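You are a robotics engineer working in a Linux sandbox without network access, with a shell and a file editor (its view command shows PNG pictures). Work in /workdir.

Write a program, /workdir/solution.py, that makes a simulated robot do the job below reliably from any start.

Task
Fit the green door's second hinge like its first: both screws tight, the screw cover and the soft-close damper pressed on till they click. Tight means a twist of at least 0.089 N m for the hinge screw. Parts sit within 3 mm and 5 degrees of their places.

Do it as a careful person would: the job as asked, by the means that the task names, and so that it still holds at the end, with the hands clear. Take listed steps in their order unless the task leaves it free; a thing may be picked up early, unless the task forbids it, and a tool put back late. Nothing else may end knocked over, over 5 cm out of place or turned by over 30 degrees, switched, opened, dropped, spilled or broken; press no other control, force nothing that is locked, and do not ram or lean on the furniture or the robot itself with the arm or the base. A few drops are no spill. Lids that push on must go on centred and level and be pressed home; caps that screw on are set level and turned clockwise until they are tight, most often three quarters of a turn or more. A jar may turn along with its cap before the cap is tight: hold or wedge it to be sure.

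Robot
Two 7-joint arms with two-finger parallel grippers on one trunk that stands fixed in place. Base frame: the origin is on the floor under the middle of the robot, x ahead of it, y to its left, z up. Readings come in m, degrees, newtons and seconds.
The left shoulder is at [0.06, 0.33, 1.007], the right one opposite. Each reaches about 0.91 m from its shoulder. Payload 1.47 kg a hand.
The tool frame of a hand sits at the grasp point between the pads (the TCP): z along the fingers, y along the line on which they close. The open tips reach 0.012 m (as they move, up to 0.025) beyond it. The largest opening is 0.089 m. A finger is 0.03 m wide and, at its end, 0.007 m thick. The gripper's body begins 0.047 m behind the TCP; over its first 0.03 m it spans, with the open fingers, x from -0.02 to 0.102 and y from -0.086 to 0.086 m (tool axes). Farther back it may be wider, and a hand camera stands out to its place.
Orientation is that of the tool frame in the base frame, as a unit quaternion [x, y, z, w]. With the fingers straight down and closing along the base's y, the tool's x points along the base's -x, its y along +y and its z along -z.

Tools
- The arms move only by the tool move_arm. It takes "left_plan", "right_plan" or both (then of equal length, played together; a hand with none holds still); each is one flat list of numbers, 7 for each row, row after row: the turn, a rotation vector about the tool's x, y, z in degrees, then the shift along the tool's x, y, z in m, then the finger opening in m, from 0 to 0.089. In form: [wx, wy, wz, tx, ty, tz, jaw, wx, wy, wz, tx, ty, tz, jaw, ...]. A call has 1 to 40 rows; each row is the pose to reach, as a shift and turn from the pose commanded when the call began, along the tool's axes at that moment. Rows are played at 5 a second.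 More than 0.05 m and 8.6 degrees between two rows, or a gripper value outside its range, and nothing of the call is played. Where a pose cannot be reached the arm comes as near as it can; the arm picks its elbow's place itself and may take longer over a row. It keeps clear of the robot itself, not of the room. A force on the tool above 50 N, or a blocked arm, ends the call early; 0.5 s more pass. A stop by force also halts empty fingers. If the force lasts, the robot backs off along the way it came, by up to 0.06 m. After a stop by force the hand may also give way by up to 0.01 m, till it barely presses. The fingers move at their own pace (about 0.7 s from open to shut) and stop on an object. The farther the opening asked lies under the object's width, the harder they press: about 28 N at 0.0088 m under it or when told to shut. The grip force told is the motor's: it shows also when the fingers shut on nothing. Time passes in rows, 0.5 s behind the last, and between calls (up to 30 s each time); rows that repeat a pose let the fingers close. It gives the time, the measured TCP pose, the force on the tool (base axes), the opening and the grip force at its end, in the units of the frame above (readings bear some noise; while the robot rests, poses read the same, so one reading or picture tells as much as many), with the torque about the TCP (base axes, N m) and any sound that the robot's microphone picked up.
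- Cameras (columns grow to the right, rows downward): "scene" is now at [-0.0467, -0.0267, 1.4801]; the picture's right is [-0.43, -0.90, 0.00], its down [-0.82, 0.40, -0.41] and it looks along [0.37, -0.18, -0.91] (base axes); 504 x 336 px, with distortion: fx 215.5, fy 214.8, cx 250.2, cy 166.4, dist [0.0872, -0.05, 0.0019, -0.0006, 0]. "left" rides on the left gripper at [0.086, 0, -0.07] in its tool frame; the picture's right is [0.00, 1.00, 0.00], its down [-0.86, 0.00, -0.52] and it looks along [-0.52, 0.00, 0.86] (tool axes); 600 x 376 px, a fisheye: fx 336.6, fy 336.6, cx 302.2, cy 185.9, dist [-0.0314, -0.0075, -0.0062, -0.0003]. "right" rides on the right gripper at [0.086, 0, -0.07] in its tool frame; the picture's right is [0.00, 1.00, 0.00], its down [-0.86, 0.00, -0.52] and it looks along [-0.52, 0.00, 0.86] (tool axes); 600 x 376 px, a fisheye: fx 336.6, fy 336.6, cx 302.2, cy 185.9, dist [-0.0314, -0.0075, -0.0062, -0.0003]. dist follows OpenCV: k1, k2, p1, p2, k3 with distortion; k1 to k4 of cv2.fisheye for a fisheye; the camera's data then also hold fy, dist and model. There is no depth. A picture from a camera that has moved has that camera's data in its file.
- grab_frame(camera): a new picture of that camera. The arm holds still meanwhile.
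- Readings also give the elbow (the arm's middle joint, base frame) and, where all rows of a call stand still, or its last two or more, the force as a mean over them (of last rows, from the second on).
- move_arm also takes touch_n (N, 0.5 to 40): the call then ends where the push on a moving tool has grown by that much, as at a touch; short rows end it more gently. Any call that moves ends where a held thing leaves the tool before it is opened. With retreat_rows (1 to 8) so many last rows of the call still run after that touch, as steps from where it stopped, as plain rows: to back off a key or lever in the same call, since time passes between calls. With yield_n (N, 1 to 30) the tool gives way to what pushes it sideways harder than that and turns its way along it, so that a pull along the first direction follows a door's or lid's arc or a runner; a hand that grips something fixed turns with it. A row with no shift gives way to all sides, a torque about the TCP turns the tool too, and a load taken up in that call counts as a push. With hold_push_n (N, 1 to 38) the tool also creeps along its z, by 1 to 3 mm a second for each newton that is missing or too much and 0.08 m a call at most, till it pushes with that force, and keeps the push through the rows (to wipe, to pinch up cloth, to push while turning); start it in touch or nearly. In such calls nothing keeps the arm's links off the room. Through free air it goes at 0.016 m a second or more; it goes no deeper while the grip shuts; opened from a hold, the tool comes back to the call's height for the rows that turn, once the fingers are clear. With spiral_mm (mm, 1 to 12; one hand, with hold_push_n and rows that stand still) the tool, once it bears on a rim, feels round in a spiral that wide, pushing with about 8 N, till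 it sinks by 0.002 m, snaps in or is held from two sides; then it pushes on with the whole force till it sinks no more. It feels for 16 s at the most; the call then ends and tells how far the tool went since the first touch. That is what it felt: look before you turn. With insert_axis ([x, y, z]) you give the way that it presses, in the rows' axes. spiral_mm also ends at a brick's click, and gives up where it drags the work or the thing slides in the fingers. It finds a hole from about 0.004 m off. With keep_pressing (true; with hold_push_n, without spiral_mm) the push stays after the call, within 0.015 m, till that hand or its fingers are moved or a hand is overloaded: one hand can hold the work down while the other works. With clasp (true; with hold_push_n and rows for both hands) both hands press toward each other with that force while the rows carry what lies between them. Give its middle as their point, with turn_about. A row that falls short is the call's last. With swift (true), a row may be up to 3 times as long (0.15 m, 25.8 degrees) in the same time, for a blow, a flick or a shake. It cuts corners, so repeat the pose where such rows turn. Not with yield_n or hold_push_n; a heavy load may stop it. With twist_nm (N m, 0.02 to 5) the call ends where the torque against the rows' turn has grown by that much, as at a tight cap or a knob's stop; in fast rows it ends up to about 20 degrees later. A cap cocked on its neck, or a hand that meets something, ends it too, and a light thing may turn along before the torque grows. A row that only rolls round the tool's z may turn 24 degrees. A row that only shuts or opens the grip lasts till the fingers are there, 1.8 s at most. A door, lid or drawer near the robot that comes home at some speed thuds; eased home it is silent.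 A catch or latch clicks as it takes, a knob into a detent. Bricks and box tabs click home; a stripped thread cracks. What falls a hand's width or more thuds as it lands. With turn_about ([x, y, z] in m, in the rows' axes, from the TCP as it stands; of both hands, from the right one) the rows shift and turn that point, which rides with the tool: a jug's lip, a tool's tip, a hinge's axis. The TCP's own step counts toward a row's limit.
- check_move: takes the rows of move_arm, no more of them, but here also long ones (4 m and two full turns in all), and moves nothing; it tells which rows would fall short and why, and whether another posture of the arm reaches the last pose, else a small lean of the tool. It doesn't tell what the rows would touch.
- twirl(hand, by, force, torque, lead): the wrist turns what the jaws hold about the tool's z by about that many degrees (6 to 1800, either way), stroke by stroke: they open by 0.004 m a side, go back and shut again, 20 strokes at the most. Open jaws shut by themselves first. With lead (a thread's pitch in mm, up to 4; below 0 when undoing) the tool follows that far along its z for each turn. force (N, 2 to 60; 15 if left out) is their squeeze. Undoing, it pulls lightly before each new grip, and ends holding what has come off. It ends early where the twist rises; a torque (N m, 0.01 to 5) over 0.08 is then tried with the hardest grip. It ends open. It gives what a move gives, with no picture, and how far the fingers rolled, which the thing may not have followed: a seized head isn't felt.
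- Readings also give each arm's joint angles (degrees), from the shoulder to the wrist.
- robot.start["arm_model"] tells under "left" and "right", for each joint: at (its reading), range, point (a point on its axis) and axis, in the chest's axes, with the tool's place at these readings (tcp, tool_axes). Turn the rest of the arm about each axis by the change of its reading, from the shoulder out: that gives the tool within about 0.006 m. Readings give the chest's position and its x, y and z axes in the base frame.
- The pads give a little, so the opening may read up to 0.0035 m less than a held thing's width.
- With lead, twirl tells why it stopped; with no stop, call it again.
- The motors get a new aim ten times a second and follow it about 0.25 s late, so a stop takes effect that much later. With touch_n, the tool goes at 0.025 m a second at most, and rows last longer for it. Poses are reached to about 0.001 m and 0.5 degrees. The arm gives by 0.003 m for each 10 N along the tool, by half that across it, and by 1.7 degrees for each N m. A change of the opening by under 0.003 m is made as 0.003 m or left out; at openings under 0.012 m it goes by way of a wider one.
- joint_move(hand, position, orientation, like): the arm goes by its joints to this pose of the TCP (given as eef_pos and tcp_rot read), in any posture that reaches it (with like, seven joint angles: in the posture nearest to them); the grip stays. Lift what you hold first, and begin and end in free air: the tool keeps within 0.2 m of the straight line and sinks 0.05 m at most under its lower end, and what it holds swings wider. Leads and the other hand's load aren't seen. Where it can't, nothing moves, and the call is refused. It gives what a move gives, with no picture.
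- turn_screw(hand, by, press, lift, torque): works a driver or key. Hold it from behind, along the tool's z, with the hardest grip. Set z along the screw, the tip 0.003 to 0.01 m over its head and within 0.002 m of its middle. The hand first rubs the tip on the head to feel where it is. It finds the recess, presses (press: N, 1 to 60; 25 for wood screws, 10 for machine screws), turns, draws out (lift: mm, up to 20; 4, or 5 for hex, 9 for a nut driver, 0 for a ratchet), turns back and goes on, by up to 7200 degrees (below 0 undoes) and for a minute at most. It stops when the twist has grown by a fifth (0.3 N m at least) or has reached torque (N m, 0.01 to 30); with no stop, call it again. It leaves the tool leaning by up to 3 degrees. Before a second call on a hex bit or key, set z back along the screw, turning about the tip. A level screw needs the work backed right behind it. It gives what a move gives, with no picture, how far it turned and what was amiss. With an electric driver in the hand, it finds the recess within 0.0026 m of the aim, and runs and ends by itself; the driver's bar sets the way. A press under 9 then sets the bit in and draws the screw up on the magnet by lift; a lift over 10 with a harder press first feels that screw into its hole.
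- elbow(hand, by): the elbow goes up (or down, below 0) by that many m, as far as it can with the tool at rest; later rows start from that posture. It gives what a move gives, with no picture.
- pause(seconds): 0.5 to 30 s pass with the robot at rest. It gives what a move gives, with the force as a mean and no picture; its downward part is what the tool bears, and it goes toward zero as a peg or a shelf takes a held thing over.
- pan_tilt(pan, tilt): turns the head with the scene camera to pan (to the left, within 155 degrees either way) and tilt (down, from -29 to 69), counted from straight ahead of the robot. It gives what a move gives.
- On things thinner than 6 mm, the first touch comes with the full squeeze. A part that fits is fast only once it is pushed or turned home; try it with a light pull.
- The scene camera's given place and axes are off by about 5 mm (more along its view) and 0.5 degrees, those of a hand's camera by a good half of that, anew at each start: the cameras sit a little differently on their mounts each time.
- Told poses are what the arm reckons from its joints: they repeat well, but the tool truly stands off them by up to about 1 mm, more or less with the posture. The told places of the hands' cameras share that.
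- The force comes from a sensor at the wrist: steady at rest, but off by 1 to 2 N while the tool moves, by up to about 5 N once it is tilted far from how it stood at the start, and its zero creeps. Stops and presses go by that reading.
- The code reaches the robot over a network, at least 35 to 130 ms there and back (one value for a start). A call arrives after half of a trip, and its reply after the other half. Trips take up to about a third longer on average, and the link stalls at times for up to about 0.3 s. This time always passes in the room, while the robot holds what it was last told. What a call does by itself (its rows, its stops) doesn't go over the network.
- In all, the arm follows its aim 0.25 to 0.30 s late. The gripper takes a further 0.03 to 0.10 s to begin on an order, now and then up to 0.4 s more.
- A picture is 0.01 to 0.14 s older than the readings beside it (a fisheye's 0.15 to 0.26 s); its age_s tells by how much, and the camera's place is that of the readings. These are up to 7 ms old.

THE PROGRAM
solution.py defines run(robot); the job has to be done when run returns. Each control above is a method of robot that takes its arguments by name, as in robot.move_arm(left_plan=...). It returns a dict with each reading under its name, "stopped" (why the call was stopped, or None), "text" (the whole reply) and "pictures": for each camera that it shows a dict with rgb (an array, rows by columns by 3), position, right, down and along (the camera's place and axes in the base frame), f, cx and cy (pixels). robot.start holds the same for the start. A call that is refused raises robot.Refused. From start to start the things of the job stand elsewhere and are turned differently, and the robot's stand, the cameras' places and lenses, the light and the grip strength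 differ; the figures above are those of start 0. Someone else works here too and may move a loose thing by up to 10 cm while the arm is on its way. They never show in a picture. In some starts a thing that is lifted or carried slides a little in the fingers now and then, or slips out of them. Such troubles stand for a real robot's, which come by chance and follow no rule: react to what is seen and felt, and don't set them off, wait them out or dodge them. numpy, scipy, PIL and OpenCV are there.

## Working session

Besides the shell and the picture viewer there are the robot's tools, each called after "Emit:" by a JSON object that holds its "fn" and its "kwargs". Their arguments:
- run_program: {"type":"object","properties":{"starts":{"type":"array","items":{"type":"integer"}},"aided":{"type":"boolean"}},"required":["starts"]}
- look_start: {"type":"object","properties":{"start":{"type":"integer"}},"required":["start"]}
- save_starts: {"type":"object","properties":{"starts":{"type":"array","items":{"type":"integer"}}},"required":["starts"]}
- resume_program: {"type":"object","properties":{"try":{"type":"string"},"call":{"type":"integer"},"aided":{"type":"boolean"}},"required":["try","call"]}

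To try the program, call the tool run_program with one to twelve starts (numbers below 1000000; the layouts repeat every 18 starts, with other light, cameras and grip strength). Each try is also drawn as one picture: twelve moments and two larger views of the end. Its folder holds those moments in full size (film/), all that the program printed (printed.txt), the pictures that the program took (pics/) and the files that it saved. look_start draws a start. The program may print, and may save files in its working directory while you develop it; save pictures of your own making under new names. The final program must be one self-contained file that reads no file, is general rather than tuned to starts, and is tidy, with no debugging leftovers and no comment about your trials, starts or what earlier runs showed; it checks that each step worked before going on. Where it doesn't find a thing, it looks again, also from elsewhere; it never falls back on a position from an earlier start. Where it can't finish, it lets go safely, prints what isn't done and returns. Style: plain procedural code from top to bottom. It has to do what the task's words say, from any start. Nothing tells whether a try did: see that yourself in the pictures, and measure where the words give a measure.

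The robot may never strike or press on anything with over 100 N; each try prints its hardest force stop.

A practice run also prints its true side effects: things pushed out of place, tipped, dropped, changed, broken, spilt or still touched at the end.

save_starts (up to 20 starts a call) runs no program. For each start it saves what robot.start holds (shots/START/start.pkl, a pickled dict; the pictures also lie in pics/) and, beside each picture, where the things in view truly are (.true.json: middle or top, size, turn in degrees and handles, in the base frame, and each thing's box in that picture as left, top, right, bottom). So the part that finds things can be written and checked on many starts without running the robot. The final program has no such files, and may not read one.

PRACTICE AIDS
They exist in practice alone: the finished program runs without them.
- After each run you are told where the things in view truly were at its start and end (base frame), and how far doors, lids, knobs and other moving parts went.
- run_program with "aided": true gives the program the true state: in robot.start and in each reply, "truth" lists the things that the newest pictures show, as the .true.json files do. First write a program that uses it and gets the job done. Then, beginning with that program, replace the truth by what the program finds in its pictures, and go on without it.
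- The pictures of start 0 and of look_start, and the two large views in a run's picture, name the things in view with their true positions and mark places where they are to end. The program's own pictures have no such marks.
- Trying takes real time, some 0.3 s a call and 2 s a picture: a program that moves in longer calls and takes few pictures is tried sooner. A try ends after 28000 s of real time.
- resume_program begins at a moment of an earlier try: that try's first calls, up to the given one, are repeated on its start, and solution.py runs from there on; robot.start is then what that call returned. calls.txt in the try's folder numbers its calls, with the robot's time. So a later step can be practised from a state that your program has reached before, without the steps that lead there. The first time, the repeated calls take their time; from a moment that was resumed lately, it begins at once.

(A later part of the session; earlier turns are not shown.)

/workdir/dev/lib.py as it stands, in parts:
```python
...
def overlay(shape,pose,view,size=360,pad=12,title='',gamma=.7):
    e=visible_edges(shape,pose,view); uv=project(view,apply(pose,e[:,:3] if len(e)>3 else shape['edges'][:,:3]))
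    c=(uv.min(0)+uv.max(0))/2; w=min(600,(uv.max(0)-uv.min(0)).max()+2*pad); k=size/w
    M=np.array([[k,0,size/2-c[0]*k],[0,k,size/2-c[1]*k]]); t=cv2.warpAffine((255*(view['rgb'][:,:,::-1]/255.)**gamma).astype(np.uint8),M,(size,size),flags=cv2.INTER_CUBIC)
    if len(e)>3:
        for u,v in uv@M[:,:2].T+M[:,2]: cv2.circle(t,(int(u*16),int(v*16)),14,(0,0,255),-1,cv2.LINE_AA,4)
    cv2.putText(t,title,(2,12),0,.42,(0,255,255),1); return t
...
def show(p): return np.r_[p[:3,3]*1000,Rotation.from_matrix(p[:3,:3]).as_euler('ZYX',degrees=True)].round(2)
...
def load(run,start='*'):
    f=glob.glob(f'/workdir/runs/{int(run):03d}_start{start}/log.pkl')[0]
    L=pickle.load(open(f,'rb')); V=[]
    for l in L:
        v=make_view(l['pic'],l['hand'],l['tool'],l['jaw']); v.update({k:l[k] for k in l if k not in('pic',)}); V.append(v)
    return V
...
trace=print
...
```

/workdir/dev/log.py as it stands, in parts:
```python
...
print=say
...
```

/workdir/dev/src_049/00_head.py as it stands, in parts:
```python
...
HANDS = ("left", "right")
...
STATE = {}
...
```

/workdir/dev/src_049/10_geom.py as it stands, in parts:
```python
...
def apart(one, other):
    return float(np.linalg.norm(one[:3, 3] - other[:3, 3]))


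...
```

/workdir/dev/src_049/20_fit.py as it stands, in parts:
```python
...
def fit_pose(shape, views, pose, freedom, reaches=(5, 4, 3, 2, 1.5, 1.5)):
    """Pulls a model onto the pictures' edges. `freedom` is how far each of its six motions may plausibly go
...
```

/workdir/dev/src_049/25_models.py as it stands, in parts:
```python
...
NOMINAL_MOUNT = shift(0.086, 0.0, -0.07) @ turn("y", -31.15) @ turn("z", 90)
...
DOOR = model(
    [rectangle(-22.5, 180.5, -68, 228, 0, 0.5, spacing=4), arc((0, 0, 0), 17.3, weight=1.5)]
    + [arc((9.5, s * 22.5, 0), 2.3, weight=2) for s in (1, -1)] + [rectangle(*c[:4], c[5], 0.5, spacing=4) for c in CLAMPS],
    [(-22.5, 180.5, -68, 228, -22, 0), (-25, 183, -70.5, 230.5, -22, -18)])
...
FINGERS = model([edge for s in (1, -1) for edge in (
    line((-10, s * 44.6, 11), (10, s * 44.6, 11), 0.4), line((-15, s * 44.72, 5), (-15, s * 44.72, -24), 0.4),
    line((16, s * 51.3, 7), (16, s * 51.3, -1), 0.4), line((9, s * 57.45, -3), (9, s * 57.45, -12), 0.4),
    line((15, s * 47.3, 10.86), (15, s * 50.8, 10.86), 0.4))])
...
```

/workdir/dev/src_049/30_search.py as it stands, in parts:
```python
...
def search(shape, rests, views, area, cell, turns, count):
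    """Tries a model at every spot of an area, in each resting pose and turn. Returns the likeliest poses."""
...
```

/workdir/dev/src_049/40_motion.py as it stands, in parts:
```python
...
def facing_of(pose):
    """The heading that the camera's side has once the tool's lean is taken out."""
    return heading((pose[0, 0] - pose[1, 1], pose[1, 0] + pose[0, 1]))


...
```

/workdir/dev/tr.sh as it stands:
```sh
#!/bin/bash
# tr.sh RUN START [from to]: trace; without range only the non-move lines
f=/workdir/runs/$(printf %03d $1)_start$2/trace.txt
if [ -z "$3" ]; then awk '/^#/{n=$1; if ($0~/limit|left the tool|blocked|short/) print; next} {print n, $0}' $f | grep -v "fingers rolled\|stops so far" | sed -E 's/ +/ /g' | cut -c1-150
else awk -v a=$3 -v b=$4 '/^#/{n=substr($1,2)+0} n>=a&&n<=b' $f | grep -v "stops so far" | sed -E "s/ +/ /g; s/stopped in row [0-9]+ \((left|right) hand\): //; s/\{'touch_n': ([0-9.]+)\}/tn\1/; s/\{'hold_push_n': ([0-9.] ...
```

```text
truly, at the start (base frame, m): loose cup hinge middle [0.335, -0.288, 0.752], turned -78.0 degrees; hinge screw middle [0.334, 0.047, 0.744], turned -174.0 degrees; hinge screw middle [0.285, 0.099, 0.743], turned 59.0 degrees; hinge screw cover middle [0.366, 0.159, 0.745], turned -83.0 degrees; soft-close damper middle [0.3, -0.03, 0.751], turned -73.0 degrees; electric cross screwdriver middle [0.478, -0.219, 0.899], turned -121.0 degrees; way bar (green end pushed in: it drives in; red: o middle [0.474, -0.216, 0.848], slid to 0.005 (shut -0.005, open 0.005); handover label middle [0.433, 0.335, 0.8], turned -90.0 degrees; electric cross screwdriver shaft middle [0.479, -0.219, 0.795], turned to 0.0 degrees (shut 0.0, open 360.0); tool block middle [0.479, -0.219, 0.775], turned -121.0 degrees; label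 feeder middle [0.474, 0.335, 0.77], turned -90.0 degrees; hinge leaflet middle [0.709, -0.015, 0.873], turned -90.0 degrees; handover box right inner wall middle [0.357, 0.432, 0.741], turned to -0.0 degrees (shut 90.0, open 0.0)
truly, at the end (base frame, m): loose cup hinge middle [0.388, -0.055, 0.767], turned -91.0 degrees; hinge screw middle [0.424, -0.033, 0.76], turned -132.0 degrees; hinge screw middle [0.424, -0.078, 0.76], turned 163.0 degrees; hinge screw cover middle [0.424, -0.056, 0.769], turned 90.0 degrees; soft-close damper middle [0.38, -0.055, 0.785], turned -91.0 degrees; handover box middle [0.357, 0.61, 0.741], turned -90.0 degrees; handover box right outer wall middle [0.357, 0.497, 0.741], turned to -0.0 degrees (shut 90.0, open 0.0); handover box right back ear middle [0.437, 0.507, 0.741], turned to 0.0 degrees (shut 90.0, open 0.0); handover box back wall middle [0.438, 0.61, 0.741], turned to -0.0 degrees (shut 90.0, open 0.0); handover box right wall top middle [0.357, 0.464, 0.741], turned to -0.0 degrees (shut 90.0, open 0.0); handover box right front ear middle [0.278, 0.508, 0.741], turned to -0.0 degrees (shut 90.0, open 0.0); handover box front wall middle [0.276, 0.61, 0.741], turned to 0.0 degrees (shut 90.0, open 0.0); handover box right inner wall middle [0.357, 0.432, 0.741], turned to -0.0 degrees (shut 90.0, open 0.0); handover label middle [0.433, 0.335, 0.8], turned -90.0 degrees; handover box right lid wing middle [0.518, 0.516, 0.741], turned to 0.0 degrees (shut 90.0, open 0.0); handover box lid middle [0.518, 0.61, 0.741], turned to -0.0 degrees (shut 90.0, open 0.0)
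truly, parts that move: way bar (green end pushed in: it drives in; red: o slides from -5 (shut) to 5 (open) mm: 5 at the start, 5 to 5 on the way, 5 at the end; electric cross screwdriver shaft turns from 0 (shut) to 360 (open) degrees: 0 at the start, -2839 to 0 on the way, -2836.8 at the end; handover box right inner wall turns from 90 (shut) to 0 (open) degrees: -0 at the start, -0 to -0 on the way, -0 at the end; handover box right outer wall turns from 90 (shut) to 0 (open) degrees: -0 at the start, -0 to -0 on the way, -0 at the end; handover box back wall turns from 90 (shut) to 0 (open) degrees: -0 at the start, -0 to -0 on the way, -0 at the end; handover box right back ear turns from 90 (shut) to 0 (open) degrees: 0 at the start, 0 to 0 on the way, 0 at the end; handover box right wall top turns from 90 (shut) to 0 (open) degrees: -0 at the start, -0 to -0 on the way, -0 at the end; handover box front wall turns from 90 (shut) to 0 (open) degrees: 0 at the start, 0 to 0 on the way, 0 at the end
start the second screw: the second screw has slipped in the left hand
start the second screw: the second screw has slipped in the left hand
start the second screw: the second screw has slipped in the left hand
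Done: the hinge is fitted.
== end at call 379 t 795.0

start 56: the program ran to its end; ended at 782 s after 359 calls; force stops 0; side effects: none; picture: runs/051_start56/film.png
truly, at the start (base frame, m): loose cup hinge middle [0.263, -0.186, 0.752], turned -2.0 degrees; hinge screw middle [0.334, 0.18, 0.744], turned 178.0 degrees; hinge screw middle [0.347, -0.109, 0.743], turned -160.0 degrees; hinge screw cover middle [0.349, -0.03, 0.745], turned 92.0 degrees; soft-close damper middle [0.27, 0.022, 0.751], turned -144.0 degrees; electric cross screwdriver middle [0.552, -0.181, 0.899], turned -91.0 degrees; way bar (green end pushed in: it drives in; red: o middle [0.547, -0.181, 0.848], slid to 0.005 (shut -0.005, open 0.005); electric cross screwdriver shaft middle [0.552, -0.181, 0.795], turned to 0.0 degrees (shut 0.0, open 360.0); tool block middle [0.553, -0.181, 0.775], turned -91.0 degrees; handover label middle [0.433, 0.385, 0.8], turned -90.0 degrees; label feeder middle [0.474, 0.385, 0.77], turned -90.0 degrees; hinge leaflet middle [0.709, 0.035, 0.873], turned -90.0 degrees; handover box right inner wall middle [0.357, 0.482, 0.741], turned to -0.0 degrees (shut 90.0, open 0.0)
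truly, at the end (base frame, m): loose cup hinge middle [0.388, -0.005, 0.767], turned -91.0 degrees; hinge screw cover middle [0.424, -0.006, 0.77], turned -91.0 degrees; soft-close damper middle [0.38, -0.005, 0.785], turned -91.0 degrees; handover label middle [0.433, 0.385, 0.8], turned -90.0 degrees; handover box right outer wall middle [0.357, 0.547, 0.741], turned to -0.0 degrees (shut 90.0, open 0.0); handover box right wall top middle [0.357, 0.514, 0.741], turned to -0.0 degrees (shut 90.0, open 0.0); handover box right back ear middle [0.437, 0.557, 0.741], turned to 0.0 degrees (shut 90.0, open 0.0); handover box right inner wall middle [0.357, 0.482, 0.741], turned to -0.0 degrees (shut 90.0, open 0.0); handover box middle [0.357, 0.66, 0.741], turned -90.0 degrees; handover box right front ear middle [0.278, 0.558, 0.741], turned to -0.0 degrees (shut 90.0, open 0.0); handover box back wall middle [0.438, 0.66, 0.741], turned to -0.0 degrees (shut 90.0, open 0.0); handover box right lid wing middle [0.518, 0.566, 0.741], turned to 0.0 degrees (shut 90.0, open 0.0); handover box front wall middle [0.276, 0.66, 0.741], turned to 0.0 degrees (shut 90.0, open 0.0); label feeder middle [0.474, 0.385, 0.77], turned -90.0 degrees; handover box lid middle [0.518, 0.66, 0.741], turned to -0.0 degrees (shut 90.0, open 0.0); handover box left back ear middle [0.437, 0.762, 0.741], turned to 0.0 degrees (shut 90.0, open 0.0)
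truly, parts that move: way bar (green end pushed in: it drives in; red: o slides from -5 (shut) to 5 (open) mm: 5 at the start, 5 to 5 on the way, 5 at the end; electric cross screwdriver shaft turns from 0 (shut) to 360 (open) degrees: 0 at the start, -2771.1 to 0 on the way, -2768.9 at the end; handover box right inner wall turns from 90 (shut) to 0 (open) degrees: -0 at the start, -0 to -0 on the way, -0 at the end; handover box right outer wall turns from 90 (shut) to 0 (open) degrees: -0 at the start, -0 to -0 on the way, -0 at the end; handover box right wall top turns from 90 (shut) to 0 (open) degrees: -0 at the start, -0 to -0 on the way, -0 at the end; handover box right back ear turns from 90 (shut) to 0 (open) degrees: 0 at the start, 0 to 0 on the way, 0 at the end; handover box right front ear turns from 90 (shut) to 0 (open) degrees: -0 at the start, -0 to -0 on the way, -0 at the end; handover box back wall turns from 90 (shut) to 0 (open) degrees: -0 at the start, -0 to -0 on the way, -0 at the end
seat the hinge: the hinge has slipped in the right hand
seat the hinge: the hinge has slipped in the right hand
Done: the hinge is fitted.
== end at call 359 t 782.0

start 59: the program ran to its end; ended at 728 s after 326 calls; force stops 0; side effects: none; picture: runs/051_start59/film.png
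truly, at the start (base frame, m): loose cup hinge middle [0.303, -0.267, 0.752], turned 162.0 degrees; hinge screw middle [0.239, 0.169, 0.743], turned 148.0 degrees; hinge screw middle [0.319, -0.014, 0.743], turned -162.0 degrees; hinge screw cover middle [0.272, 0.161, 0.745], turned -168.0 degrees; soft-close damper middle [0.263, -0.032, 0.751], turned 106.0 degrees; electric cross screwdriver middle [0.501, -0.256, 0.899], turned -91.0 degrees; handover label middle [0.433, 0.335, 0.8], turned -90.0 degrees; label feeder middle [0.474, 0.335, 0.77], turned -90.0 degrees; way bar (green end pushed in: it drives in; red: o middle [0.496, -0.256, 0.848], slid to 0.005 (shut -0.005, open 0.005); electric cross screwdriver shaft middle [0.502, -0.256, 0.795], turned to 0.0 degrees (shut 0.0, open 360.0); tool block middle [0.502, -0.256, 0.775], turned -91.0 degrees; handover box right inner wall middle [0.357, 0.432, 0.741], turned to -0.0 degrees (shut 90.0, open 0.0); hinge leaflet middle [0.707, -0.02, 0.873], turned -90.0 degrees; handover box right wall top middle [0.357, 0.464, 0.741], turned to -0.0 degrees (shut 90.0, open 0.0); handover box right outer wall middle [0.357, 0.497, 0.741], turned to -0.0 degrees (shut 90.0, open 0.0); handover box right back ear middle [0.437, 0.507, 0.741], turned to 0.0 degrees (shut 90.0, open 0.0)
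truly, at the end (base frame, m): loose cup hinge middle [0.388, -0.055, 0.767], turned -90.0 degrees; hinge screw cover middle [0.424, -0.055, 0.769], turned 92.0 degrees; soft-close damper middle [0.38, -0.055, 0.785], turned -90.0 degrees; handover box middle [0.357, 0.61, 0.741], turned -90.0 degrees; handover box right outer wall middle [0.357, 0.497, 0.741], turned to -0.0 degrees (shut 90.0, open 0.0); handover box right back ear middle [0.437, 0.507, 0.741], turned to 0.0 degrees (shut 90.0, open 0.0); handover box back wall middle [0.438, 0.61, 0.741], turned to -0.0 degrees (shut 90.0, open 0.0); handover box right wall top middle [0.357, 0.464, 0.741], turned to -0.0 degrees (shut 90.0, open 0.0); handover box right front ear middle [0.278, 0.508, 0.741], turned to -0.0 degrees (shut 90.0, open 0.0); handover box front wall middle [0.276, 0.61, 0.741], turned to 0.0 degrees (shut 90.0, open 0.0); handover box right inner wall middle [0.357, 0.432, 0.741], turned to -0.0 degrees (shut 90.0, open 0.0); handover label middle [0.433, 0.335, 0.8], turned -90.0 degrees; handover box right lid wing middle [0.518, 0.516, 0.741], turned to 0.0 degrees (shut 90.0, open 0.0); handover box lid middle [0.518, 0.61, 0.741], turned to -0.0 degrees (shut 90.0, open 0.0); handover box left back ear middle [0.437, 0.712, 0.741], turned to 0.0 degrees (shut 90.0, open 0.0); handover box left outer wall middle [0.357, 0.723, 0.741], turned to -0.0 degrees (shut 90.0, open 0.0)
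truly, parts that move: way bar (green end pushed in: it drives in; red: o slides from -5 (shut) to 5 (open) mm: 5 at the start, 5 to 5 on the way, 5 at the end; electric cross screwdriver shaft turns from 0 (shut) to 360 (open) degrees: 0 at the start, -2813.9 to 0 on the way, -2811.8 at the end; handover box right inner wall turns from 90 (shut) to 0 (open) degrees: -0 at the start, -0 to -0 on the way, -0 at the end; handover box right wall top turns from 90 (shut) to 0 (open) degrees: -0 at the start, -0 to -0 on the way, -0 at the end; handover box right outer wall turns from 90 (shut) to 0 (open) degrees: -0 at the start, -0 to -0 on the way, -0 at the end; handover box right back ear turns from 90 (shut) to 0 (open) degrees: 0 at the start, 0 to 0 on the way, 0 at the end; handover box back wall turns from 90 (shut) to 0 (open) degrees: -0 at the start, -0 to -0 on the way, -0 at the end; handover box front wall turns from 90 (shut) to 0 (open) degrees: 0 at the start, 0 to 0 on the way, 0 at the end
lay the parts out: the first screw has slipped in the right hand
Done: the hinge is fitted.
== end at call 326 t 728.1
```

```bash
cd /workdir && cp -r src dev/src_051 && python3 dev/st.py 51 | cut -c1-520; grep -h "^way" runs/051_start*/trace.txt | grep array | wc -l
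```

```text
46 |0 |1 |2 pk4(2.9) pk4(9.7) pk2(1.9) |3 pk1(0.8) pull5.7 |4 pk4(3.0) pk1(0.5) pull5.3 |5 tip2.9 |6 tip3.3 |7 held(driver 0.73 2.7) pk1(1.1) |8 rest1.8 snap |9 rest1.9 snap |10 Done: th ex 9
50 |0 |1 !the first screw has slipped in the left hand! |1 |2 !the hinge has slipped in the left hand! |2 pk4(11.8) pk4(13.3) pk6(13.0) !the hinge does not go in! |2 pk1(0.4) |3 pk1(0.5) pull5.6 |4 !the second screw has slipped in the right hand! |4 !the second screw has slipped in the right hand! |4 held(second 0.65 2.2) !the second screw has slipped in the right hand! |4 pk1(0.4) pull5.4 |5 held(driver 0.60 2.3) tip5.7 held(driver 0.74 1.6) tip4.1 |6 tip3.5 |7 pk1(3.6) |8 !the cover has slipped in the left hand! 
51 |0 |1 |2 pk1(1.1) |3 pk1(0.7) pull5.4 |4 !the second screw has slipped in the right hand! |4 pk1(0.8) pull4.8 |5 tip2.7 |6 tip2.6 |7 pk1(-0.7) |8 !the cover has slipped in the right hand! |8 SPIRAL4.3 snap rest0.4 |9 SPIRAL4.6 rest3.1 snap |10 Done: th ex 9
53 |0 |1 |2 pk1(0.5) |3 !the first screw has slipped in the left hand! |3 pk1(0.5) pull5.6 |4 !the second screw has slipped in the left hand! |4 !the second screw has slipped in the right hand! |4 pk1(0.4) pull5.2 |5 held(driver 0.75 3.4) tip3.5 |6 tip2.5 |7 held(driver 0.72 9.7) pk1(1.1) |8 rest1.5 snap |9 rest2.1 snap |10 Done: th ex 8
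55 |0 |1 !the second screw has slipped in the left hand! |1 |2 held(hinge 0.62 1.6) pk1(1.0) |3 pk1(0.7) pull5.4 |4 pk1(-0.0) pull6.9 |5 tip3.2 |6 tip3.1 |7 pk1(-1.1) |8 rest2.0 snap |9 rest2.4 snap |10 Done: th ex 9
56 |0 |1 |2 !the hinge has slipped in the right hand! |2 !the hinge has slipped in the right hand! |2 held(hinge 0.66 1.6) pk1(0.0) |3 pk1(0.5) pull5.6 |4 pk1(0.6) pull5.3 |5 tip2.2 |6 tip1.9 |7 held(driver 0.76 1.6) pk1(0.5) |8 SPIRAL4.6 rest2.0 snap |9 SPIRAL4.4 snap rest1.4 |10 Done: th ex 9
57 |0 |1 |2 pk1(0.7) |3 pk1(0.5) pull4.5 |4 pk1(0.4) pull5.3 |5 tip2.3 |6 tip2.4 |7 pk1(-1.4) |8 SPIRAL4.4 rest1.7 snap |9 rest2.5 snap |10 Done: th ex 8
59 |0 |1 !the first screw has slipped in the right hand! |1 |2 pk1(0.9) |3 held(first 0.52 2.2) pk1(0.4) pull5.5 |4 pk1(0.5) pull5.5 |5 tip3.6 |6 tip3.4 |7 pk1(0.6) |8 SPIRAL4.2 rest1.9 snap |9 rest1.7 snap |10 Done: th ex 8
65 |0 |1 |2 pk4(1.4) |3 pk1(1.1) pull5.8 |4 !the second screw has slipped in the left hand! |4 pk1(0.3) pull5.5 |5 tip3.0 |6 tip3.0 |7 pk1(1.5) |8 SPIRAL4.8 rest2.2 snap |9 rest2.2 snap |10 Done: th ex 8
67 |0 |1 |2 pk4(3.7) pk4(3.3) pk6(5.8) !the hinge does not go in! |2 pk1(0.5) |3 offered(0.37 0.37) pk1(0.4) pull4.0 |4 !the second screw has slipped in the left hand! |4 offered(0.37 0.37) pk2(1.5) pull5.4 |5 tip10.8 held(driver 0.82 1.6) tip3.9 |6 tip3.7 |7 pk2(-0.5) |8 SPIRAL5.5 rest2.4 snap |9 SPIRAL4.2 rest4.2 SPIRAL7.2 rest3.0 snap |10 final(cover 0.40) !the damper is not seen in its place! |10 final(hinge 0.40) !the hinge is not seen in its place! |10 final(hinge 0.37) final(cover 0.41) !the damper is not se
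70 |0 |1 |2 pk1(1.9) |3 held(first 0.70 2.5) pk1(0.9) pull5.9 |4 held(second 0.66 2.7) pk1(0.9) pull5.5 |5 held(driver 0.78 9.5) tip4.5 tip3.9 |6 tip5.9 held(driver 0.79 1.9) tip3.9 |7 pk1(0.7) |8 SPIRAL4.4 rest1.8 snap |9 held(damper 0.54 1.6) SPIRAL9.6 snap rest2.0 |10 Done: th ex 8
71 |0 |1 |2 pk1(0.6) |3 pk1(0.4) pull4.9 |4 !the second screw has slipped in the left hand! |4 !the second screw has slipped in the left hand! |4 !the second screw has slipped in the left hand! |4 pk1(1.1) pull6.1 |5 tip3.1 |6 tip2.9 |7 pk1(0.5) |8 SPIRAL4.5 rest2.3 snap |9 rest2.2 snap |10 Done: th ex 8
7
```

```bash
cd /workdir && dev/tr.sh 51 67 | grep -v " way \|seen\|found" | sed -n '1,200p' | awk '/step 2/,/step 3/' | head -50; dev/tr.sh 51 67 | grep "final"
```

```text
#125 == step 2 seat the hinge at call 125
#138 slid? 0.51 0.56 [ 0.05 -1.11 -1.6 -0.41 3.11 -0.1 ]
#138 held hinge 0.51 [ 0.33 -0.84 0.36 -0.04 0.47 -0.07]
#138 fixed door 0.89 [-2.31 -1.68 -0.04 -0.33 0. -0. ]
#141 peck 0 0 3.2 [ 0.27 0.58 3.65 0.1 -0.41 -0.11]
#145 peck -0.7 8.572527594031472e-17 10.7 [-0.21 0.55 10.78 0.08 -0.05 0.47]
#149 peck 0.35000000000000003 -0.606217782649107 12.2 [ 0.55 -0.35 12.4 -0.11 -0.17 0.04]
#153 peck 0.35000000000000003 0.606217782649107 3.7 [ 0.43 0.4 3.69 -0.03 0.06 -0.21]
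#156 slid? 0.52 0.56 [-0.15 -0.3 -1.36 -0.34 2.04 -0.14]
#156 held hinge 0.52 [ 0.04 -0.1 -0.09 -0.07 0.35 -0.06]
#156 fixed door 0.88 [-2.27 -1.62 -0.02 -0.33 0. -0. ]
#159 peck 0 0 2.7 [ 0.28 0.52 2.96 -0.09 -0.29 -0.15]
#163 peck -0.3500000000000003 -0.6062177826491069 11.4 [-0.61 -0.44 11.65 0.06 -0.29 0.05]
#167 peck 0.7 0.0 8.8 [0.79 0.26 8.48 0.19 0.3 0.15]
#171 peck -0.3499999999999998 0.6062177826491071 3.3 [ 0.14 0.6 3.09 0.16 0.18 -0.08]
#174 slid? 0.53 0.57 [ 0. -0.26 -1.31 -0.31 2.11 -0.2 ]
#174 held hinge 0.53 [ 0.04 -0.1 -0.04 -0.06 0.21 -0.12]
#174 fixed door 0.88 [-2.14 -1.77 -0.03 -0.29 0. -0. ]
#177 peck 8.572527594031472e-17 1.4 10.2 [ 0.09 1.23 10.55 -0.04 -0.31 -0.06]
#181 peck -2.5717582782094415e-16 -1.4 11.9 [-0.22 -0.37 11.8 0.08 0.15 -0.08]
#185 peck -1.212435565298214 -0.7000000000000001 11.2 [-0.79 -0. 11.54 0.28 -0.3 0.47]
#189 peck 1.2124355652982142 0.6999999999999998 11.6 [ 0.51 0.13 11.37 -0.04 0.28 -0.06]
#193 peck 1.2124355652982137 -0.7000000000000006 11.3 [ 0.11 0. 11.65 -0.02 -0.3 0.05]
#197 peck -1.2124355652982142 0.6999999999999998 5.8 [-0.09 0.43 5.57 -0.04 0.28 -0.06]
#198 seat the hinge: the hinge does not go in
#256 == step 2 seat the hinge at call 256
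#269 held hinge 0.61 [ 0.16 -0.91 -0.29 -0.51 0.26 -0.23]
#269 fixed door 0.83 [-2.17 -1.7 0.05 -0.51 -0. -0. ]
#271 peck 0 0 0.5 [-0.14 0.81 0.57 -0.05 -0.13 -0.36]
#274 fixed hinge 0.54 [-0.25 0.37 0.01 -0.32 -0.09 -0. ]
#274 == step 3 start the first screw at call 274
#498 final hinge 0.42 [-2.58 -1.18 -0.38 -0.2 -0.18 0.02]
#498 final cover 0.4 [ 2.42 1.21 0.66 -1.2 0.46 -0.04]
#498 final damper 0.51 [-2.41 -1.42 -1.33 0.14 -0.2 -0.12]
#508 final hinge 0.4 [-2.77 -1.06 -0.61 -0.03 -0.2 -0. ]
#518 final hinge 0.37 [-2.65 -0.82 -0.34 0.06 -0.12 0.08]
#518 final cover 0.41 [ 2.48 1.24 0.91 -1.16 0.5 0.01]
#518 final damper 0.49 [-2.62 -1.33 -1.53 0.16 -0.16 -0.22]
#529 final hinge 0.37 [-2.27 -0.96 -0.32 0.03 -0.07 0.07]
#529 final cover 0.35 [ 2.28 1.28 1.62 -1.16 0.38 0.01]
#539 final hinge 0.43 [-2.83 -1.28 -0.48 -0.04 -0.01 0.07]
#549 final hinge 0.44 [-3.02 -1.15 -0.4 -0.22 0.06 0.01]
#559 final hinge 0.45 [-2.24 -1.18 0.02 -0.14 0.07 0.19]
#559 final cover 0.38 [ 2.31 0.79 1.17 -1.11 0.48 0.06]
#559 final damper 0.53 [-2.15 -1.52 -0.8 0.13 -0.3 0.08]
```

```bash
cd /workdir/dev && cat > h5.py <<'E'
from lib import *
import sys,re
for d in sorted(glob.glob('/workdir/runs/0%s_start*'%sys.argv[1])):
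    S=pickle.load(open(d+'/states.pkl','rb')); st=S[max(S)]
    fx=[re.search(r'\[(.*)\]',l)[1].split()[:2] for l in open(d+'/trace.txt') if l.startswith('fixed door')][:1]
    fi=[re.search(r'\[(.*)\]',l)[1].split()[:3] for l in open(d+'/trace.txt') if l.startswith('final hinge')][:1]
    print(d[-2:],show(st['things']['door'])[:4],*[h[0]+str(show(inv(NOMINAL_MOUNT)@st['mount'][h]).round(1)) for h in HANDS],fx,fi)
E
python3 h5.py 51 | sed -E 's/ +/ /g'; cat ../src/20_fit.py
```

```text
46 [414.53 -55.05 761.13 0.01] l[ 0.6 1.1 3.7 -0.1 0.1 0.2] r[ 2.1 0.5 -0.8 -0.2 0. 0. ] [['0.24', '-0.06']] [['-0.11', '-0.04', '0.8']]
50 [414.55 -55.61 760.94 -0.1 ] l[ 0.9 1.3 -5.9 0.1 -0. 0.2] r[ 1.9 -0.6 6.3 0. 0.6 0. ] [['-0.6', '0.21']] [['-0.38', '-0.59', '0.35']]
51 [ 464.55 -105.59 762.27 -0.08] l[-0.8 -3.3 2.3 0.4 -0.1 -0.1] r[ 2.3 1. -0.2 -0.3 -0.3 -0.4] [['-0.29', '0.39']] [['-0.73', '0.07', '-0.28']]
53 [414.43 -55.05 762.16 0.08] l[-1.8 3.4 1.2 -0.2 0.4 -0.2] r[ 0.3 -2. 5.6 -0.3 -0. -0.2] [['0.39', '0.5']] [['-0.01', '0.5', '0.39']]
55 [ 464.48 -105.02 761.34 -0.02] l[-3.8 0.7 -2.6 0. 0.2 -0. ] r[ 0.3 3.1 9.4 -0.1 0.1 -0. ] [['-0.43', '-0.05']] [['-0.04', '-0.53', '1.07']]
56 [414.66 -5.06 762.23 -0.06] l[ 2.8 -0.9 -0.8 0.1 0.2 -0. ] r[ 1.4 -0.9 3. 0.1 0. -0.1] [['-0.23', '-0.12']] [['-0.12', '-0.31', '0.03']]
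57 [414.42 -55.87 760.96 -0.05] l[-0.2 -1.5 -7.8 0. 0. -0. ] r[-1.6 1.5 -4.1 0.2 -0.1 -0. ] [['-0.4', '-0.27']] [['-0.28', '-0.68', '0.65']]
59 [414.52 -55.3 761.42 -0.04] l[ 0.3 3.2 -1.1 -0. 0.3 0. ] r[ 0.3 -0.7 0.2 -0.1 -0.3 0. ] [['-0.11', '0.3']] [['0.2', '-0.47', '0.75']]
65 [414.09 -55.08 761.57 -0.05] l[ 0.4 0.3 -2.3 0.4 -0.2 -0.1] r[-4. 1.3 2.2 -0.1 0.1 -0.2] [['0.09', '-0.6']] [['0.38', '-0.78', '0.7']]
67 [415.33 -5.93 761. -0.29] l[-1.2 0.2 2. -0.2 -0.2 0.3] r[-0.8 0.9 -4.7 0.5 -0.2 -0.2] [['-2.31', '-1.68']] [['-2.58', '-1.18', '-0.38']]
70 [414.75 -54.61 762.27 0.04] l[ 1.2 1. 1.6 -0.1 0.5 0.1] r[ 4.3 -0.8 -2.1 -0.3 0.1 -0. ] [['0.07', '-0.43']] [['0.11', '-0.53', '0.41']]
71 [414.75 -55.07 761.1 0.09] l[-1.3 0.9 -7.2 -0.1 -0.1 -0.1] r[-1.1 0.7 -2.8 -0.1 0. 0. ] [['-0.64', '-0.18']] [['-0.36', '-0.32', '0.46']]
# ---------------------------------------------------------------- edge models and their fit to pictures

def line(start, end, weight=1.0, spacing=1.5):
    """Samples along a straight edge given in mm: rows of point, direction and weight."""
    start, end = np.array(start, float), np.array(end, float)
    count = max(2, int(round(np.linalg.norm(end - start) / spacing)))
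    points = start + (end - start) * ((np.arange(count) + 0.5) / count)[:, None]
    return np.c_[points * MM, np.tile(unit(end - start), (count, 1)), np.full(count, weight)]


def arc(centre, radius, first=0, last=360, weight=1.0, axis=2, spacing=1.5):
    count = max(10, int(round(np.radians(last - first) * radius / spacing)))
    a = np.radians(first + (last - first) * (np.arange(count) + 0.5) / count)
    ring = np.roll(np.c_[np.cos(a), np.sin(a), 0 * a], axis + 1, axis=1)
    along = np.roll(np.c_[-np.sin(a), np.cos(a), 0 * a], axis + 1, axis=1)
    return np.c_[(np.array(centre, float) + radius * ring) * MM, along, np.full(count, weight)]


def rectangle(x0, x1, y0, y1, z, weight=1.0, spacing=1.5):
    return np.vstack([line((x0 + 0.8, y, z), (x1 - 0.8, y, z), weight, spacing) for y in (y0, y1)]
                     + [line((x, y0 + 0.8, z), (x, y1 - 0.8, z), weight, spacing) for x in (x0, x1)])


def box_edges(x0, x1, y0, y1, z0, z1, spacing=1.5):
    posts = [line((x, y, z0 + 0.8), (x, y, z1 - 0.8), 0.5, spacing) for x in (x0, x1) for y in (y0, y1)]
    return np.vstack([rectangle(x0, x1, y0, y1, z1, 1.0, spacing), rectangle(x0, x1, y0, y1, z0, 0.5, spacing)] + posts)


def model(edges, solids=(), rods=()):
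    """Edges, the boxes that can hide them (x0, x1, y0, y1, z0, z1) and round rods (start, end, radius), all in mm."""
    boxes = np.array(solids, float).reshape(-1, 3, 2).transpose(0, 2, 1) * MM
    return {"edges": np.vstack([np.zeros((0, 7)), *edges]), "boxes": boxes, "rods": rods}


def outline(shape, eye):
    """The edge samples that a model shows to an eye (model axes), with the outlines of its rods."""
    parts = [shape["edges"]]
    for start, end, radius in shape["rods"]:
        start, end = np.array(start, float), np.array(end, float)
        aside = unit(np.cross(end - start, eye / MM - (start + end) / 2)) * radius
        parts += [line(start + side * aside, end + side * aside, spacing=1.0) for side in (1, -1)]
    edges = np.vstack(parts)
    end_on = np.abs((unit(eye - edges[:, :3]) * edges[:, 3:6]).sum(1)) > 0.94
    return edges[~hidden_by(grown(shape["boxes"], -0.0003), edges[:, :3], eye) & ~end_on]


def screens(view, shape):
    """What may hide a model in a view, as (boxes, pose): the fingers, what they hold and the other known things."""
    things = list(STATE["things"].items()) + [(name, view["tool"] @ grip) for name, grip in view["held"]]
    own = shape["boxes"] if shape else None
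    return [(grown(finger_boxes(view["jaw"]), 0.0008), view["tool"])] + view["screens"] + [
        (grown(SHAPES[name]["boxes"], -0.0005), pose) for name, pose in things if SHAPES[name]["boxes"] is not own and name != "keep off"]


def visible_edges(shape, pose, view):
    eye = lens_pose(view)[:3, 3]
    edges = outline(shape, apply(inv(pose), eye))
    points = apply(pose, edges[:, :3])
    shown = inside_picture(view, project(view, points))
    for boxes, place in screens(view, shape) if shape is not FINGERS else ():
        shown &= ~hidden_by(boxes, apply(inv(place), points), apply(inv(place), eye))
    return edges[shown]


def nearest_edges(view, pixels, along, normals, reach):
    """For each sample: how far across (px) the best picture edge lies, and how clear it is (0 to 1)."""
    steps = np.arange(-reach - 1.5, reach + 1.51, 0.5)
    spots = pixels[:, None] + steps[None, :, None] * normals[:, None]
    profile = sum(sample(view["tone"], spots + s * along[:, None]) for s in (-1.2, 0.0, 1.2)) / 3
    slope = np.linalg.norm(profile[:, 2:] - profile[:, :-2], axis=2)
    middle, steps = slope[:, 1:-1], steps[2:-2]
    level = np.linalg.norm(profile[:, 2:-2], axis=2) + 25.0
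    clear = 1 - np.exp(-np.maximum(middle - view["noise"], 0) / level / 0.05)
    peaks = (middle >= slope[:, :-2]) & (middle > slope[:, 2:])
    best = (peaks * (clear + 0.1 * middle / level) * np.exp(-0.5 * (steps / (0.8 * reach)) ** 2)).argmax(1)
    row = np.arange(len(best))
    before, top, after = slope[row, best], slope[row, best + 1], slope[row, best + 2]
    fine = np.clip(0.25 * (before - after) / np.minimum(before - 2 * top + after, -1e-6), -0.25, 0.25)
    return steps[best] + fine, (clear * peaks)[row, best]


def edge_terms(shape, pose, view, reach):
    """For each visible sample: how its pixel moves across the edge as the model moves in the camera's axes (six
    columns), how far off the picture's edge lies, how clear that is, and the sample's weight."""
    edges, in_lens = visible_edges(shape, pose, view), inv(lens_pose(view)) @ pose
    if len(edges) < 4:
        return np.zeros((0, 9))
    points = apply(in_lens, edges[:, :3])
    pixels = to_pixels(view, points)
    along = unit(to_pixels(view, apply(in_lens, edges[:, :3] + 0.0005 * edges[:, 3:6])) - pixels)
    normals = np.c_[-along[:, 1], along[:, 0]]
    slopes = np.stack([((to_pixels(view, points + step) - pixels) * normals).sum(1) for step in 1e-5 * np.eye(3)], 1) / 1e-5
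    return np.c_[slopes, np.cross(points, slopes), np.c_[nearest_edges(view, pixels, along, normals, reach)], edges[:, 6]]


def in_own_axes(terms, in_lens):
    """The six columns of edge_terms for motions along and about the model's own axes."""
    rotation, place = in_lens[:3, :3], in_lens[:3, 3]
    return np.c_[terms[:, :3] @ rotation, (terms[:, 3:6] - np.cross(place, terms[:, :3])) @ rotation]


def best_step(slopes, terms, reach, gone, freedom):
    """The robust least-squares step, held back by each motion's freedom, and the share of edges that then agree."""
    gaps, clears, weights = terms[:, 6:].T
    hold = (np.maximum(freedom, 1e-4) * np.tile(np.repeat([MM, np.pi / 180], 3), len(gone) // 6)) ** -2.0
    step = np.zeros(len(gone))
    for _ in range(5):
        trust = 0.5 * weights * clears / (1 + ((gaps - slopes @ step) / (0.35 * reach)) ** 2) ** 1.5
        step = np.linalg.solve(slopes.T @ (slopes * trust[:, None]) + np.diag(hold), slopes.T @ (trust * gaps) - gone * hold)
    return step, float((weights * clears * np.exp(-0.5 * ((gaps - slopes @ step) / 0.7) ** 2)).sum() / (weights.sum() + 3.0))


def fit_pose(shape, views, pose, freedom, reaches=(5, 4, 3, 2, 1.5, 1.5)):
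    """Pulls a model onto the pictures' edges. `freedom` is how far each of its six motions may plausibly go
    (mm and degrees, model axes). Returns the pose and the share of its edges that the pictures confirm."""
    first, share = pose, 0.0
    for reach in reaches:
        terms = [edge_terms(shape, pose, view, reach) for view in views]
        slopes = np.vstack([in_own_axes(t, inv(lens_pose(view)) @ pose) for t, view in zip(terms, views)])
        step, share = best_step(slopes, np.vstack(terms), reach, as_six(inv(first) @ pose), freedom)
        pose = pose @ nudge(step)
    return pose, share


def calibrate(views, door, reaches):
    """Finds how the cameras sit on the hands, from the open fingers and, if given, the door. Returns the door's pose."""
    first, freedom = door, [4, 4, 4, 0.4, 0.4, 0.4] * 2 + [20, 20, 3, 0.05, 0.05, 3]
    for reach in reaches:
        terms, slopes = [], []
        for view in views:
            column = 6 * HANDS.index(view["hand"])
            for shape, pose in ((FINGERS, view["tool"]), (DOOR, door)):
                if pose is not None:
                    terms.append(edge_terms(shape, pose, view, reach))
                    slopes.append(np.zeros((len(terms[-1]), 18)))
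                    slopes[-1][:, column:column + 6] = -terms[-1][:, :6]
                    slopes[-1][:, 12:] = in_own_axes(terms[-1], inv(lens_pose(view)) @ pose) * (shape is DOOR)
        gone = [as_six(inv(NOMINAL_MOUNT) @ STATE["mount"][hand]) for hand in HANDS]
        gone.append(np.zeros(6) if door is None else as_six(inv(first) @ door))
        step, _ = best_step(np.vstack(slopes), np.vstack(terms), reach, np.concatenate(gone), freedom)
        STATE["mount"] = {hand: STATE["mount"][hand] @ nudge(step[6 * k:6 * k + 6]) for k, hand in enumerate(HANDS)}
        door = None if door is None else door @ nudge(step[12:])
    return door


def make_view(picture, hand, tool, jaw, held=()):
    view = {key: picture[key] for key in ("rgb", "f", "fy", "cx", "cy", "dist")}
    tone = cv2.GaussianBlur(picture["rgb"].astype(np.float32), (0, 0), 0.6)
    grain = np.linalg.norm(tone[:, 1:] - tone[:, :-1], axis=2)
    view.update(hand=hand, tool=tool, jaw=jaw, held=held, screens=[], tone=tone, noise=1.2 * float(np.median(grain)))
    return view
```

```bash
cd /workdir/dev && cat > h6.py <<'E'
from lib import *
import sys
V=load(51,sys.argv[1]); S=pickle.load(open('/workdir/runs/051_start%s/states.pkl'%sys.argv[1],'rb')); st=S[max(S)]
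def rep(views,door):
    print('door',show(door)[:4],*[h[0]+str(show(inv(NOMINAL_MOUNT)@STATE['mount'][h]).round(2)) for h in HANDS])
    for v in views:
        p,s=fit_pose(DOOR,[v],door,[3,3,.2,.05,.05,1]); f,fs=fit_pose(FINGERS,[v],v['tool'],[1e-3]*6,(1.5,)); f2,fs2=fit_pose(FINGERS,[v],v['tool'],[3,3,3,1,1,1],(8,6,4,3,2,1.5))
        print(' ',v['hand'][0],v['call'],'f%d z%.2f'%(facing_of(v['tool']),v['tool'][2,3]),'door',round(s,2),show(inv(door)@p)[:4],'fing',round(fs,2),round(fs2,2),show(inv(v['tool'])@f2)[:3],round(v['noise'],1))
STATE['mount']=dict(st['mount']); hi=V[:5]; n=[v for v in V[:12]]
rep(n,st['things']['door'])
v=[v for v in n if v['hand']=='right']
cv2.imwrite('/workdir/view/a.png',np.vstack([np.hstack([overlay(FINGERS,x['tool'],x,600,pad=20)[200:420] for x in v[k:k+2]]) for k in (0,2,6)]))
E
python3 h6.py 67 | sed -E 's/ +/ /g'
```

```text
door [415.33 -5.93 761. -0.29] l[-1.24 0.16 2.05 -0.17 -0.16 0.3 ] r[-0.82 0.86 -4.74 0.51 -0.21 -0.18]
 l 7 f0 z1.05 door 0.78 [ 0.03 -0.06 0. 0.24] fing 0.65 0.66 [ 0.02 0.01 -0.02] 1.2
 l 10 f-90 z1.05 door 0.72 [ 0.58 -0.02 0.03 0.17] fing 0.8 0.81 [-0.04 -0. 0.12] 1.3
 r 14 f0 z1.05 door 0.78 [-0.23 -0.38 -0.01 -0.35] fing 0.68 0.7 [-0.01 0.03 -0.06] 1.7
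 r 17 f90 z1.05 door 0.78 [-0.87 -0.12 -0. -0.31] fing 0.61 0.73 [ 0.08 0.32 -1.5 ] 1.9
 r 20 f154 z1.05 door 0.76 [-0.61 0.66 0.02 -0.34] fing 0.58 0.74 [ 0.1 0.39 -1.59] 2.2
 r 22 f149 z1.05 door 0.71 [-0.55 1.12 0.02 -0.36] fing 0.62 0.79 [ 0.05 0.4 -1.6 ] 2.1
 r 25 f90 z1.05 door 0.7 [-1.11 0.81 -0. -0.28] fing 0.58 0.74 [ 0.09 0.34 -1.48] 2.0
 r 28 f0 z1.05 door 0.72 [-1.37 -0. -0.03 -0.37] fing 0.6 0.72 [ 0.08 0.29 -1.43] 1.8
 r 31 f154 z0.92 door 0.84 [ 0.18 -0.76 -0.02 -0.2 ] fing 0.68 0.82 [ 0.03 0.35 -1.46] 1.8
 r 35 f179 z0.92 door 0.73 [-4.08 -0.98 -0.05 -0.49] fing 0.7 0.88 [ 0.05 0.42 -1.52] 1.6
 l 40 f-179 z0.92 door 0.76 [0.38 0.73 0.03 0.17] fing 0.81 0.84 [-0.04 0.08 0.03] 1.3
 l 44 f-164 z0.92 door 0.76 [-0.3 0.05 0.03 0.25] fing 0.82 0.84 [-0.05 0.06 0.03] 1.1
```

View /workdir/view/a.png

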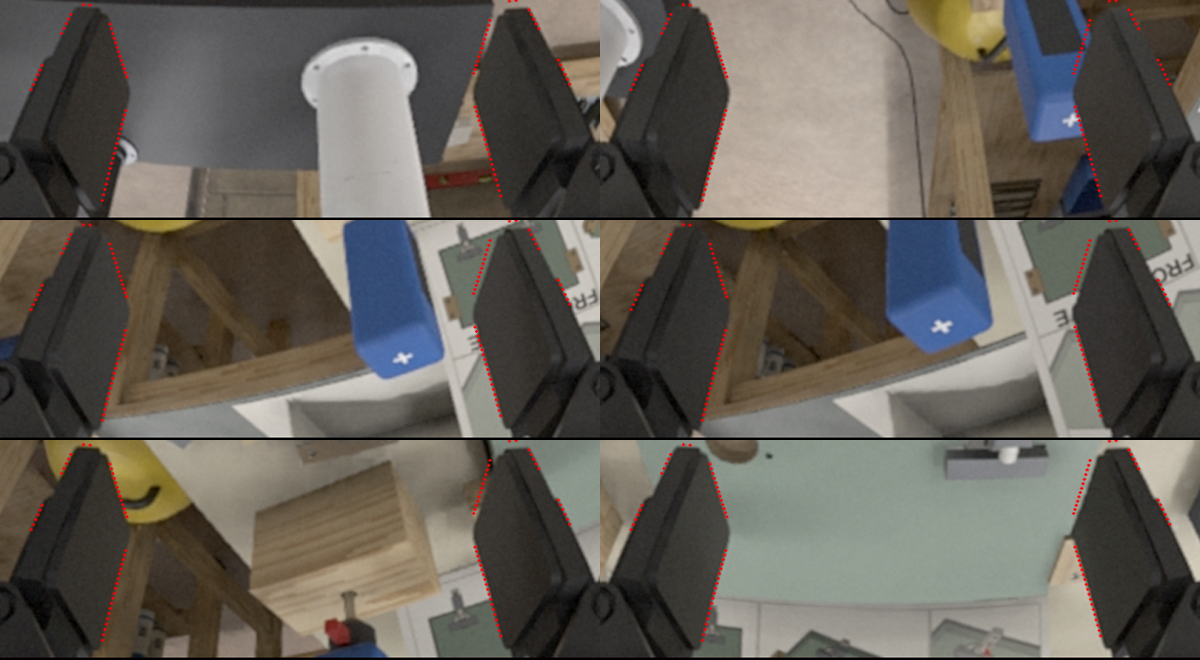

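```bash
cd /workdir/dev && nproc && cat > h7.py <<'E'
from lib import *
import sys,re,multiprocessing as mp
def one(d):
    run,s=re.search(r'(\d+)_start(\d+)',d).groups()
    try: V=load(run,s)[:12]
    except Exception as e: return None
    S=pickle.load(open(d+'/states.pkl','rb')); st=S[max(S)]; STATE['things']={}
    STATE['mount']=dict(st['mount']); door=st['things']['door']; o=[]
    for h in HANDS:
        vs=[v for v in V if v['hand']==h]
        E=[];F=[];D=[]
        for v in vs:
            f2,fs2=fit_pose(FINGERS,[v],v['tool'],[3,3,3,1,1,1],(8,6,4,3,2,1.5)); E.append(np.linalg.norm((inv(v['tool'])@f2)[:3,3])*1000); F.append(fit_pose(FINGERS,[v],v['tool'],[1e-3]*6,(1.5,))[1])
            p,sh=fit_pose(DOOR,[v],door,[3,3,.2,.05,.05,1]); D.append(apart(p,door)*1000)
        o.append('%s f%.2f e%.2f d%.1f'%(h[0],np.mean(F),np.median(E),np.mean(D)))
    return run+'_'+s+' '+' | '.join(o)
if __name__=='__main__':
    ds=sorted(glob.glob('/workdir/runs/04[056]_start*')+glob.glob('/workdir/runs/051_start*')+glob.glob('/workdir/runs/043_start*'))
    with mp.Pool(4) as P: R=[r for r in P.map(one,ds) if r]
    for k in range(0,len(R),2): print('   '.join(R[k:k+2]))
E
time OMP_NUM_THREADS=1 OPENBLAS_NUM_THREADS=1 python3 h7.py
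```

```text
2
040_11 l f0.79 e0.10 d0.2 | r f0.70 e0.10 d0.4   040_12 l f0.67 e0.18 d0.5 | r f0.72 e0.06 d0.4
040_13 l f0.76 e0.17 d0.6 | r f0.73 e0.07 d0.4   040_14 l f0.77 e0.12 d0.3 | r f0.74 e0.10 d0.3
040_15 l f0.80 e0.06 d0.3 | r f0.74 e0.08 d0.4   040_16 l f0.54 e1.63 d0.3 | r f0.75 e0.08 d0.4
040_17 l f0.76 e0.08 d0.2 | r f0.73 e0.07 d0.5   040_4 l f0.77 e0.18 d0.2 | r f0.77 e0.12 d0.3
040_6 l f0.77 e0.15 d0.2 | r f0.76 e0.14 d0.5   040_7 l f0.76 e0.10 d0.3 | r f0.76 e0.08 d0.5
040_8 l f0.77 e0.13 d0.1 | r f0.76 e0.13 d0.4   040_9 l f0.79 e0.07 d0.3 | r f0.78 e0.06 d0.4
043_11 l f0.79 e0.15 d0.2 | r f0.69 e0.21 d0.4   043_12 l f0.63 e0.42 d0.3 | r f0.72 e0.07 d0.5
043_26 l f0.77 e0.08 d0.4 | r f0.77 e0.09 d0.4   043_27 l f0.53 e2.95 d0.5 | r f0.75 e0.08 d0.4
043_29 l f0.78 e0.11 d0.2 | r f0.77 e0.05 d0.3   043_30 l f0.73 e0.35 d0.4 | r f0.76 e0.12 d0.4
043_33 l f0.77 e0.10 d0.4 | r f0.73 e0.19 d0.3   043_4 l f0.76 e0.24 d0.4 | r f0.77 e0.15 d0.5
043_5 l f0.71 e0.38 d0.2 | r f0.73 e0.15 d0.4   043_9 l f0.79 e0.10 d0.4 | r f0.77 e0.07 d0.3
045_18 l f0.70 e0.06 d0.3 | r f0.75 e0.06 d0.4   045_19 l f0.71 e0.17 d0.2 | r f0.78 e0.09 d0.3
045_20 l f0.67 e0.58 d0.2 | r f0.75 e0.24 d0.4   045_21 l f0.74 e0.09 d0.1 | r f0.75 e0.10 d0.3
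045_22 l f0.76 e0.22 d0.3 | r f0.73 e0.19 d0.5   045_23 l f0.77 e0.15 d0.2 | r f0.76 e0.14 d0.5
045_24 l f0.78 e0.09 d0.4 | r f0.72 e0.09 d0.4   045_25 l f0.74 e0.36 d0.5 | r f0.76 e0.15 d0.5
045_28 l f0.72 e0.30 d0.8 | r f0.72 e0.19 d0.4   045_31 l f0.59 e1.23 d0.3 | r f0.78 e0.07 d0.4
045_32 l f0.67 e0.59 d0.8 | r f0.73 e0.08 d0.3   045_34 l f0.76 e0.25 d0.2 | r f0.76 e0.18 d0.4
046_11 l f0.78 e0.11 d0.2 | r f0.70 e0.07 d0.3   046_18 l f0.68 e0.16 d0.3 | r f0.74 e0.14 d0.4
046_22 l f0.59 e1.30 d0.3 | r f0.73 e0.14 d0.5   046_31 l f0.67 e0.60 d0.2 | r f0.77 e0.12 d0.4
046_32 l f0.71 e0.17 d0.6 | r f0.69 e0.26 d0.4   046_35 l f0.74 e0.14 d0.3 | r f0.74 e0.14 d0.3
046_36 l f0.59 e1.36 d0.2 | r f0.74 e0.09 d0.6   046_37 l f0.63 e0.80 d0.2 | r f0.75 e0.16 d0.5
046_38 l f0.74 e0.10 d0.4 | r f0.74 e0.20 d0.6   046_39 l f0.76 e0.06 d0.3 | r f0.74 e0.09 d0.5
046_40 l f0.69 e0.47 d0.3 | r f0.66 e0.61 d0.4   046_41 l f0.76 e0.08 d0.4 | r f0.74 e0.08 d0.5
051_46 l f0.79 e0.13 d0.2 | r f0.70 e0.15 d0.3   051_50 l f0.61 e0.89 d0.3 | r f0.74 e0.09 d0.3
051_51 l f0.77 e0.08 d0.4 | r f0.76 e0.09 d0.6   051_53 l f0.73 e0.40 d0.4 | r f0.73 e0.12 d0.5
051_55 l f0.80 e0.05 d0.3 | r f0.76 e0.06 d0.3   051_56 l f0.75 e0.28 d0.2 | r f0.72 e0.29 d0.8
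051_57 l f0.76 e0.23 d0.4 | r f0.72 e0.26 d0.5   051_59 l f0.74 e0.27 d0.4 | r f0.77 e0.16 d0.5
051_65 l f0.75 e0.10 d0.2 | r f0.78 e0.05 d0.5   051_67 l f0.77 e0.09 d0.4 | r f0.63 e1.53 d1.4
051_70 l f0.60 e1.06 d0.2 | r f0.73 e0.10 d0.3   051_71 l f0.79 e0.16 d0.2 | r f0.74 e0.12 d0.3
real	0m28.447s
user	0m44.271s
sys	0m6.011s
```

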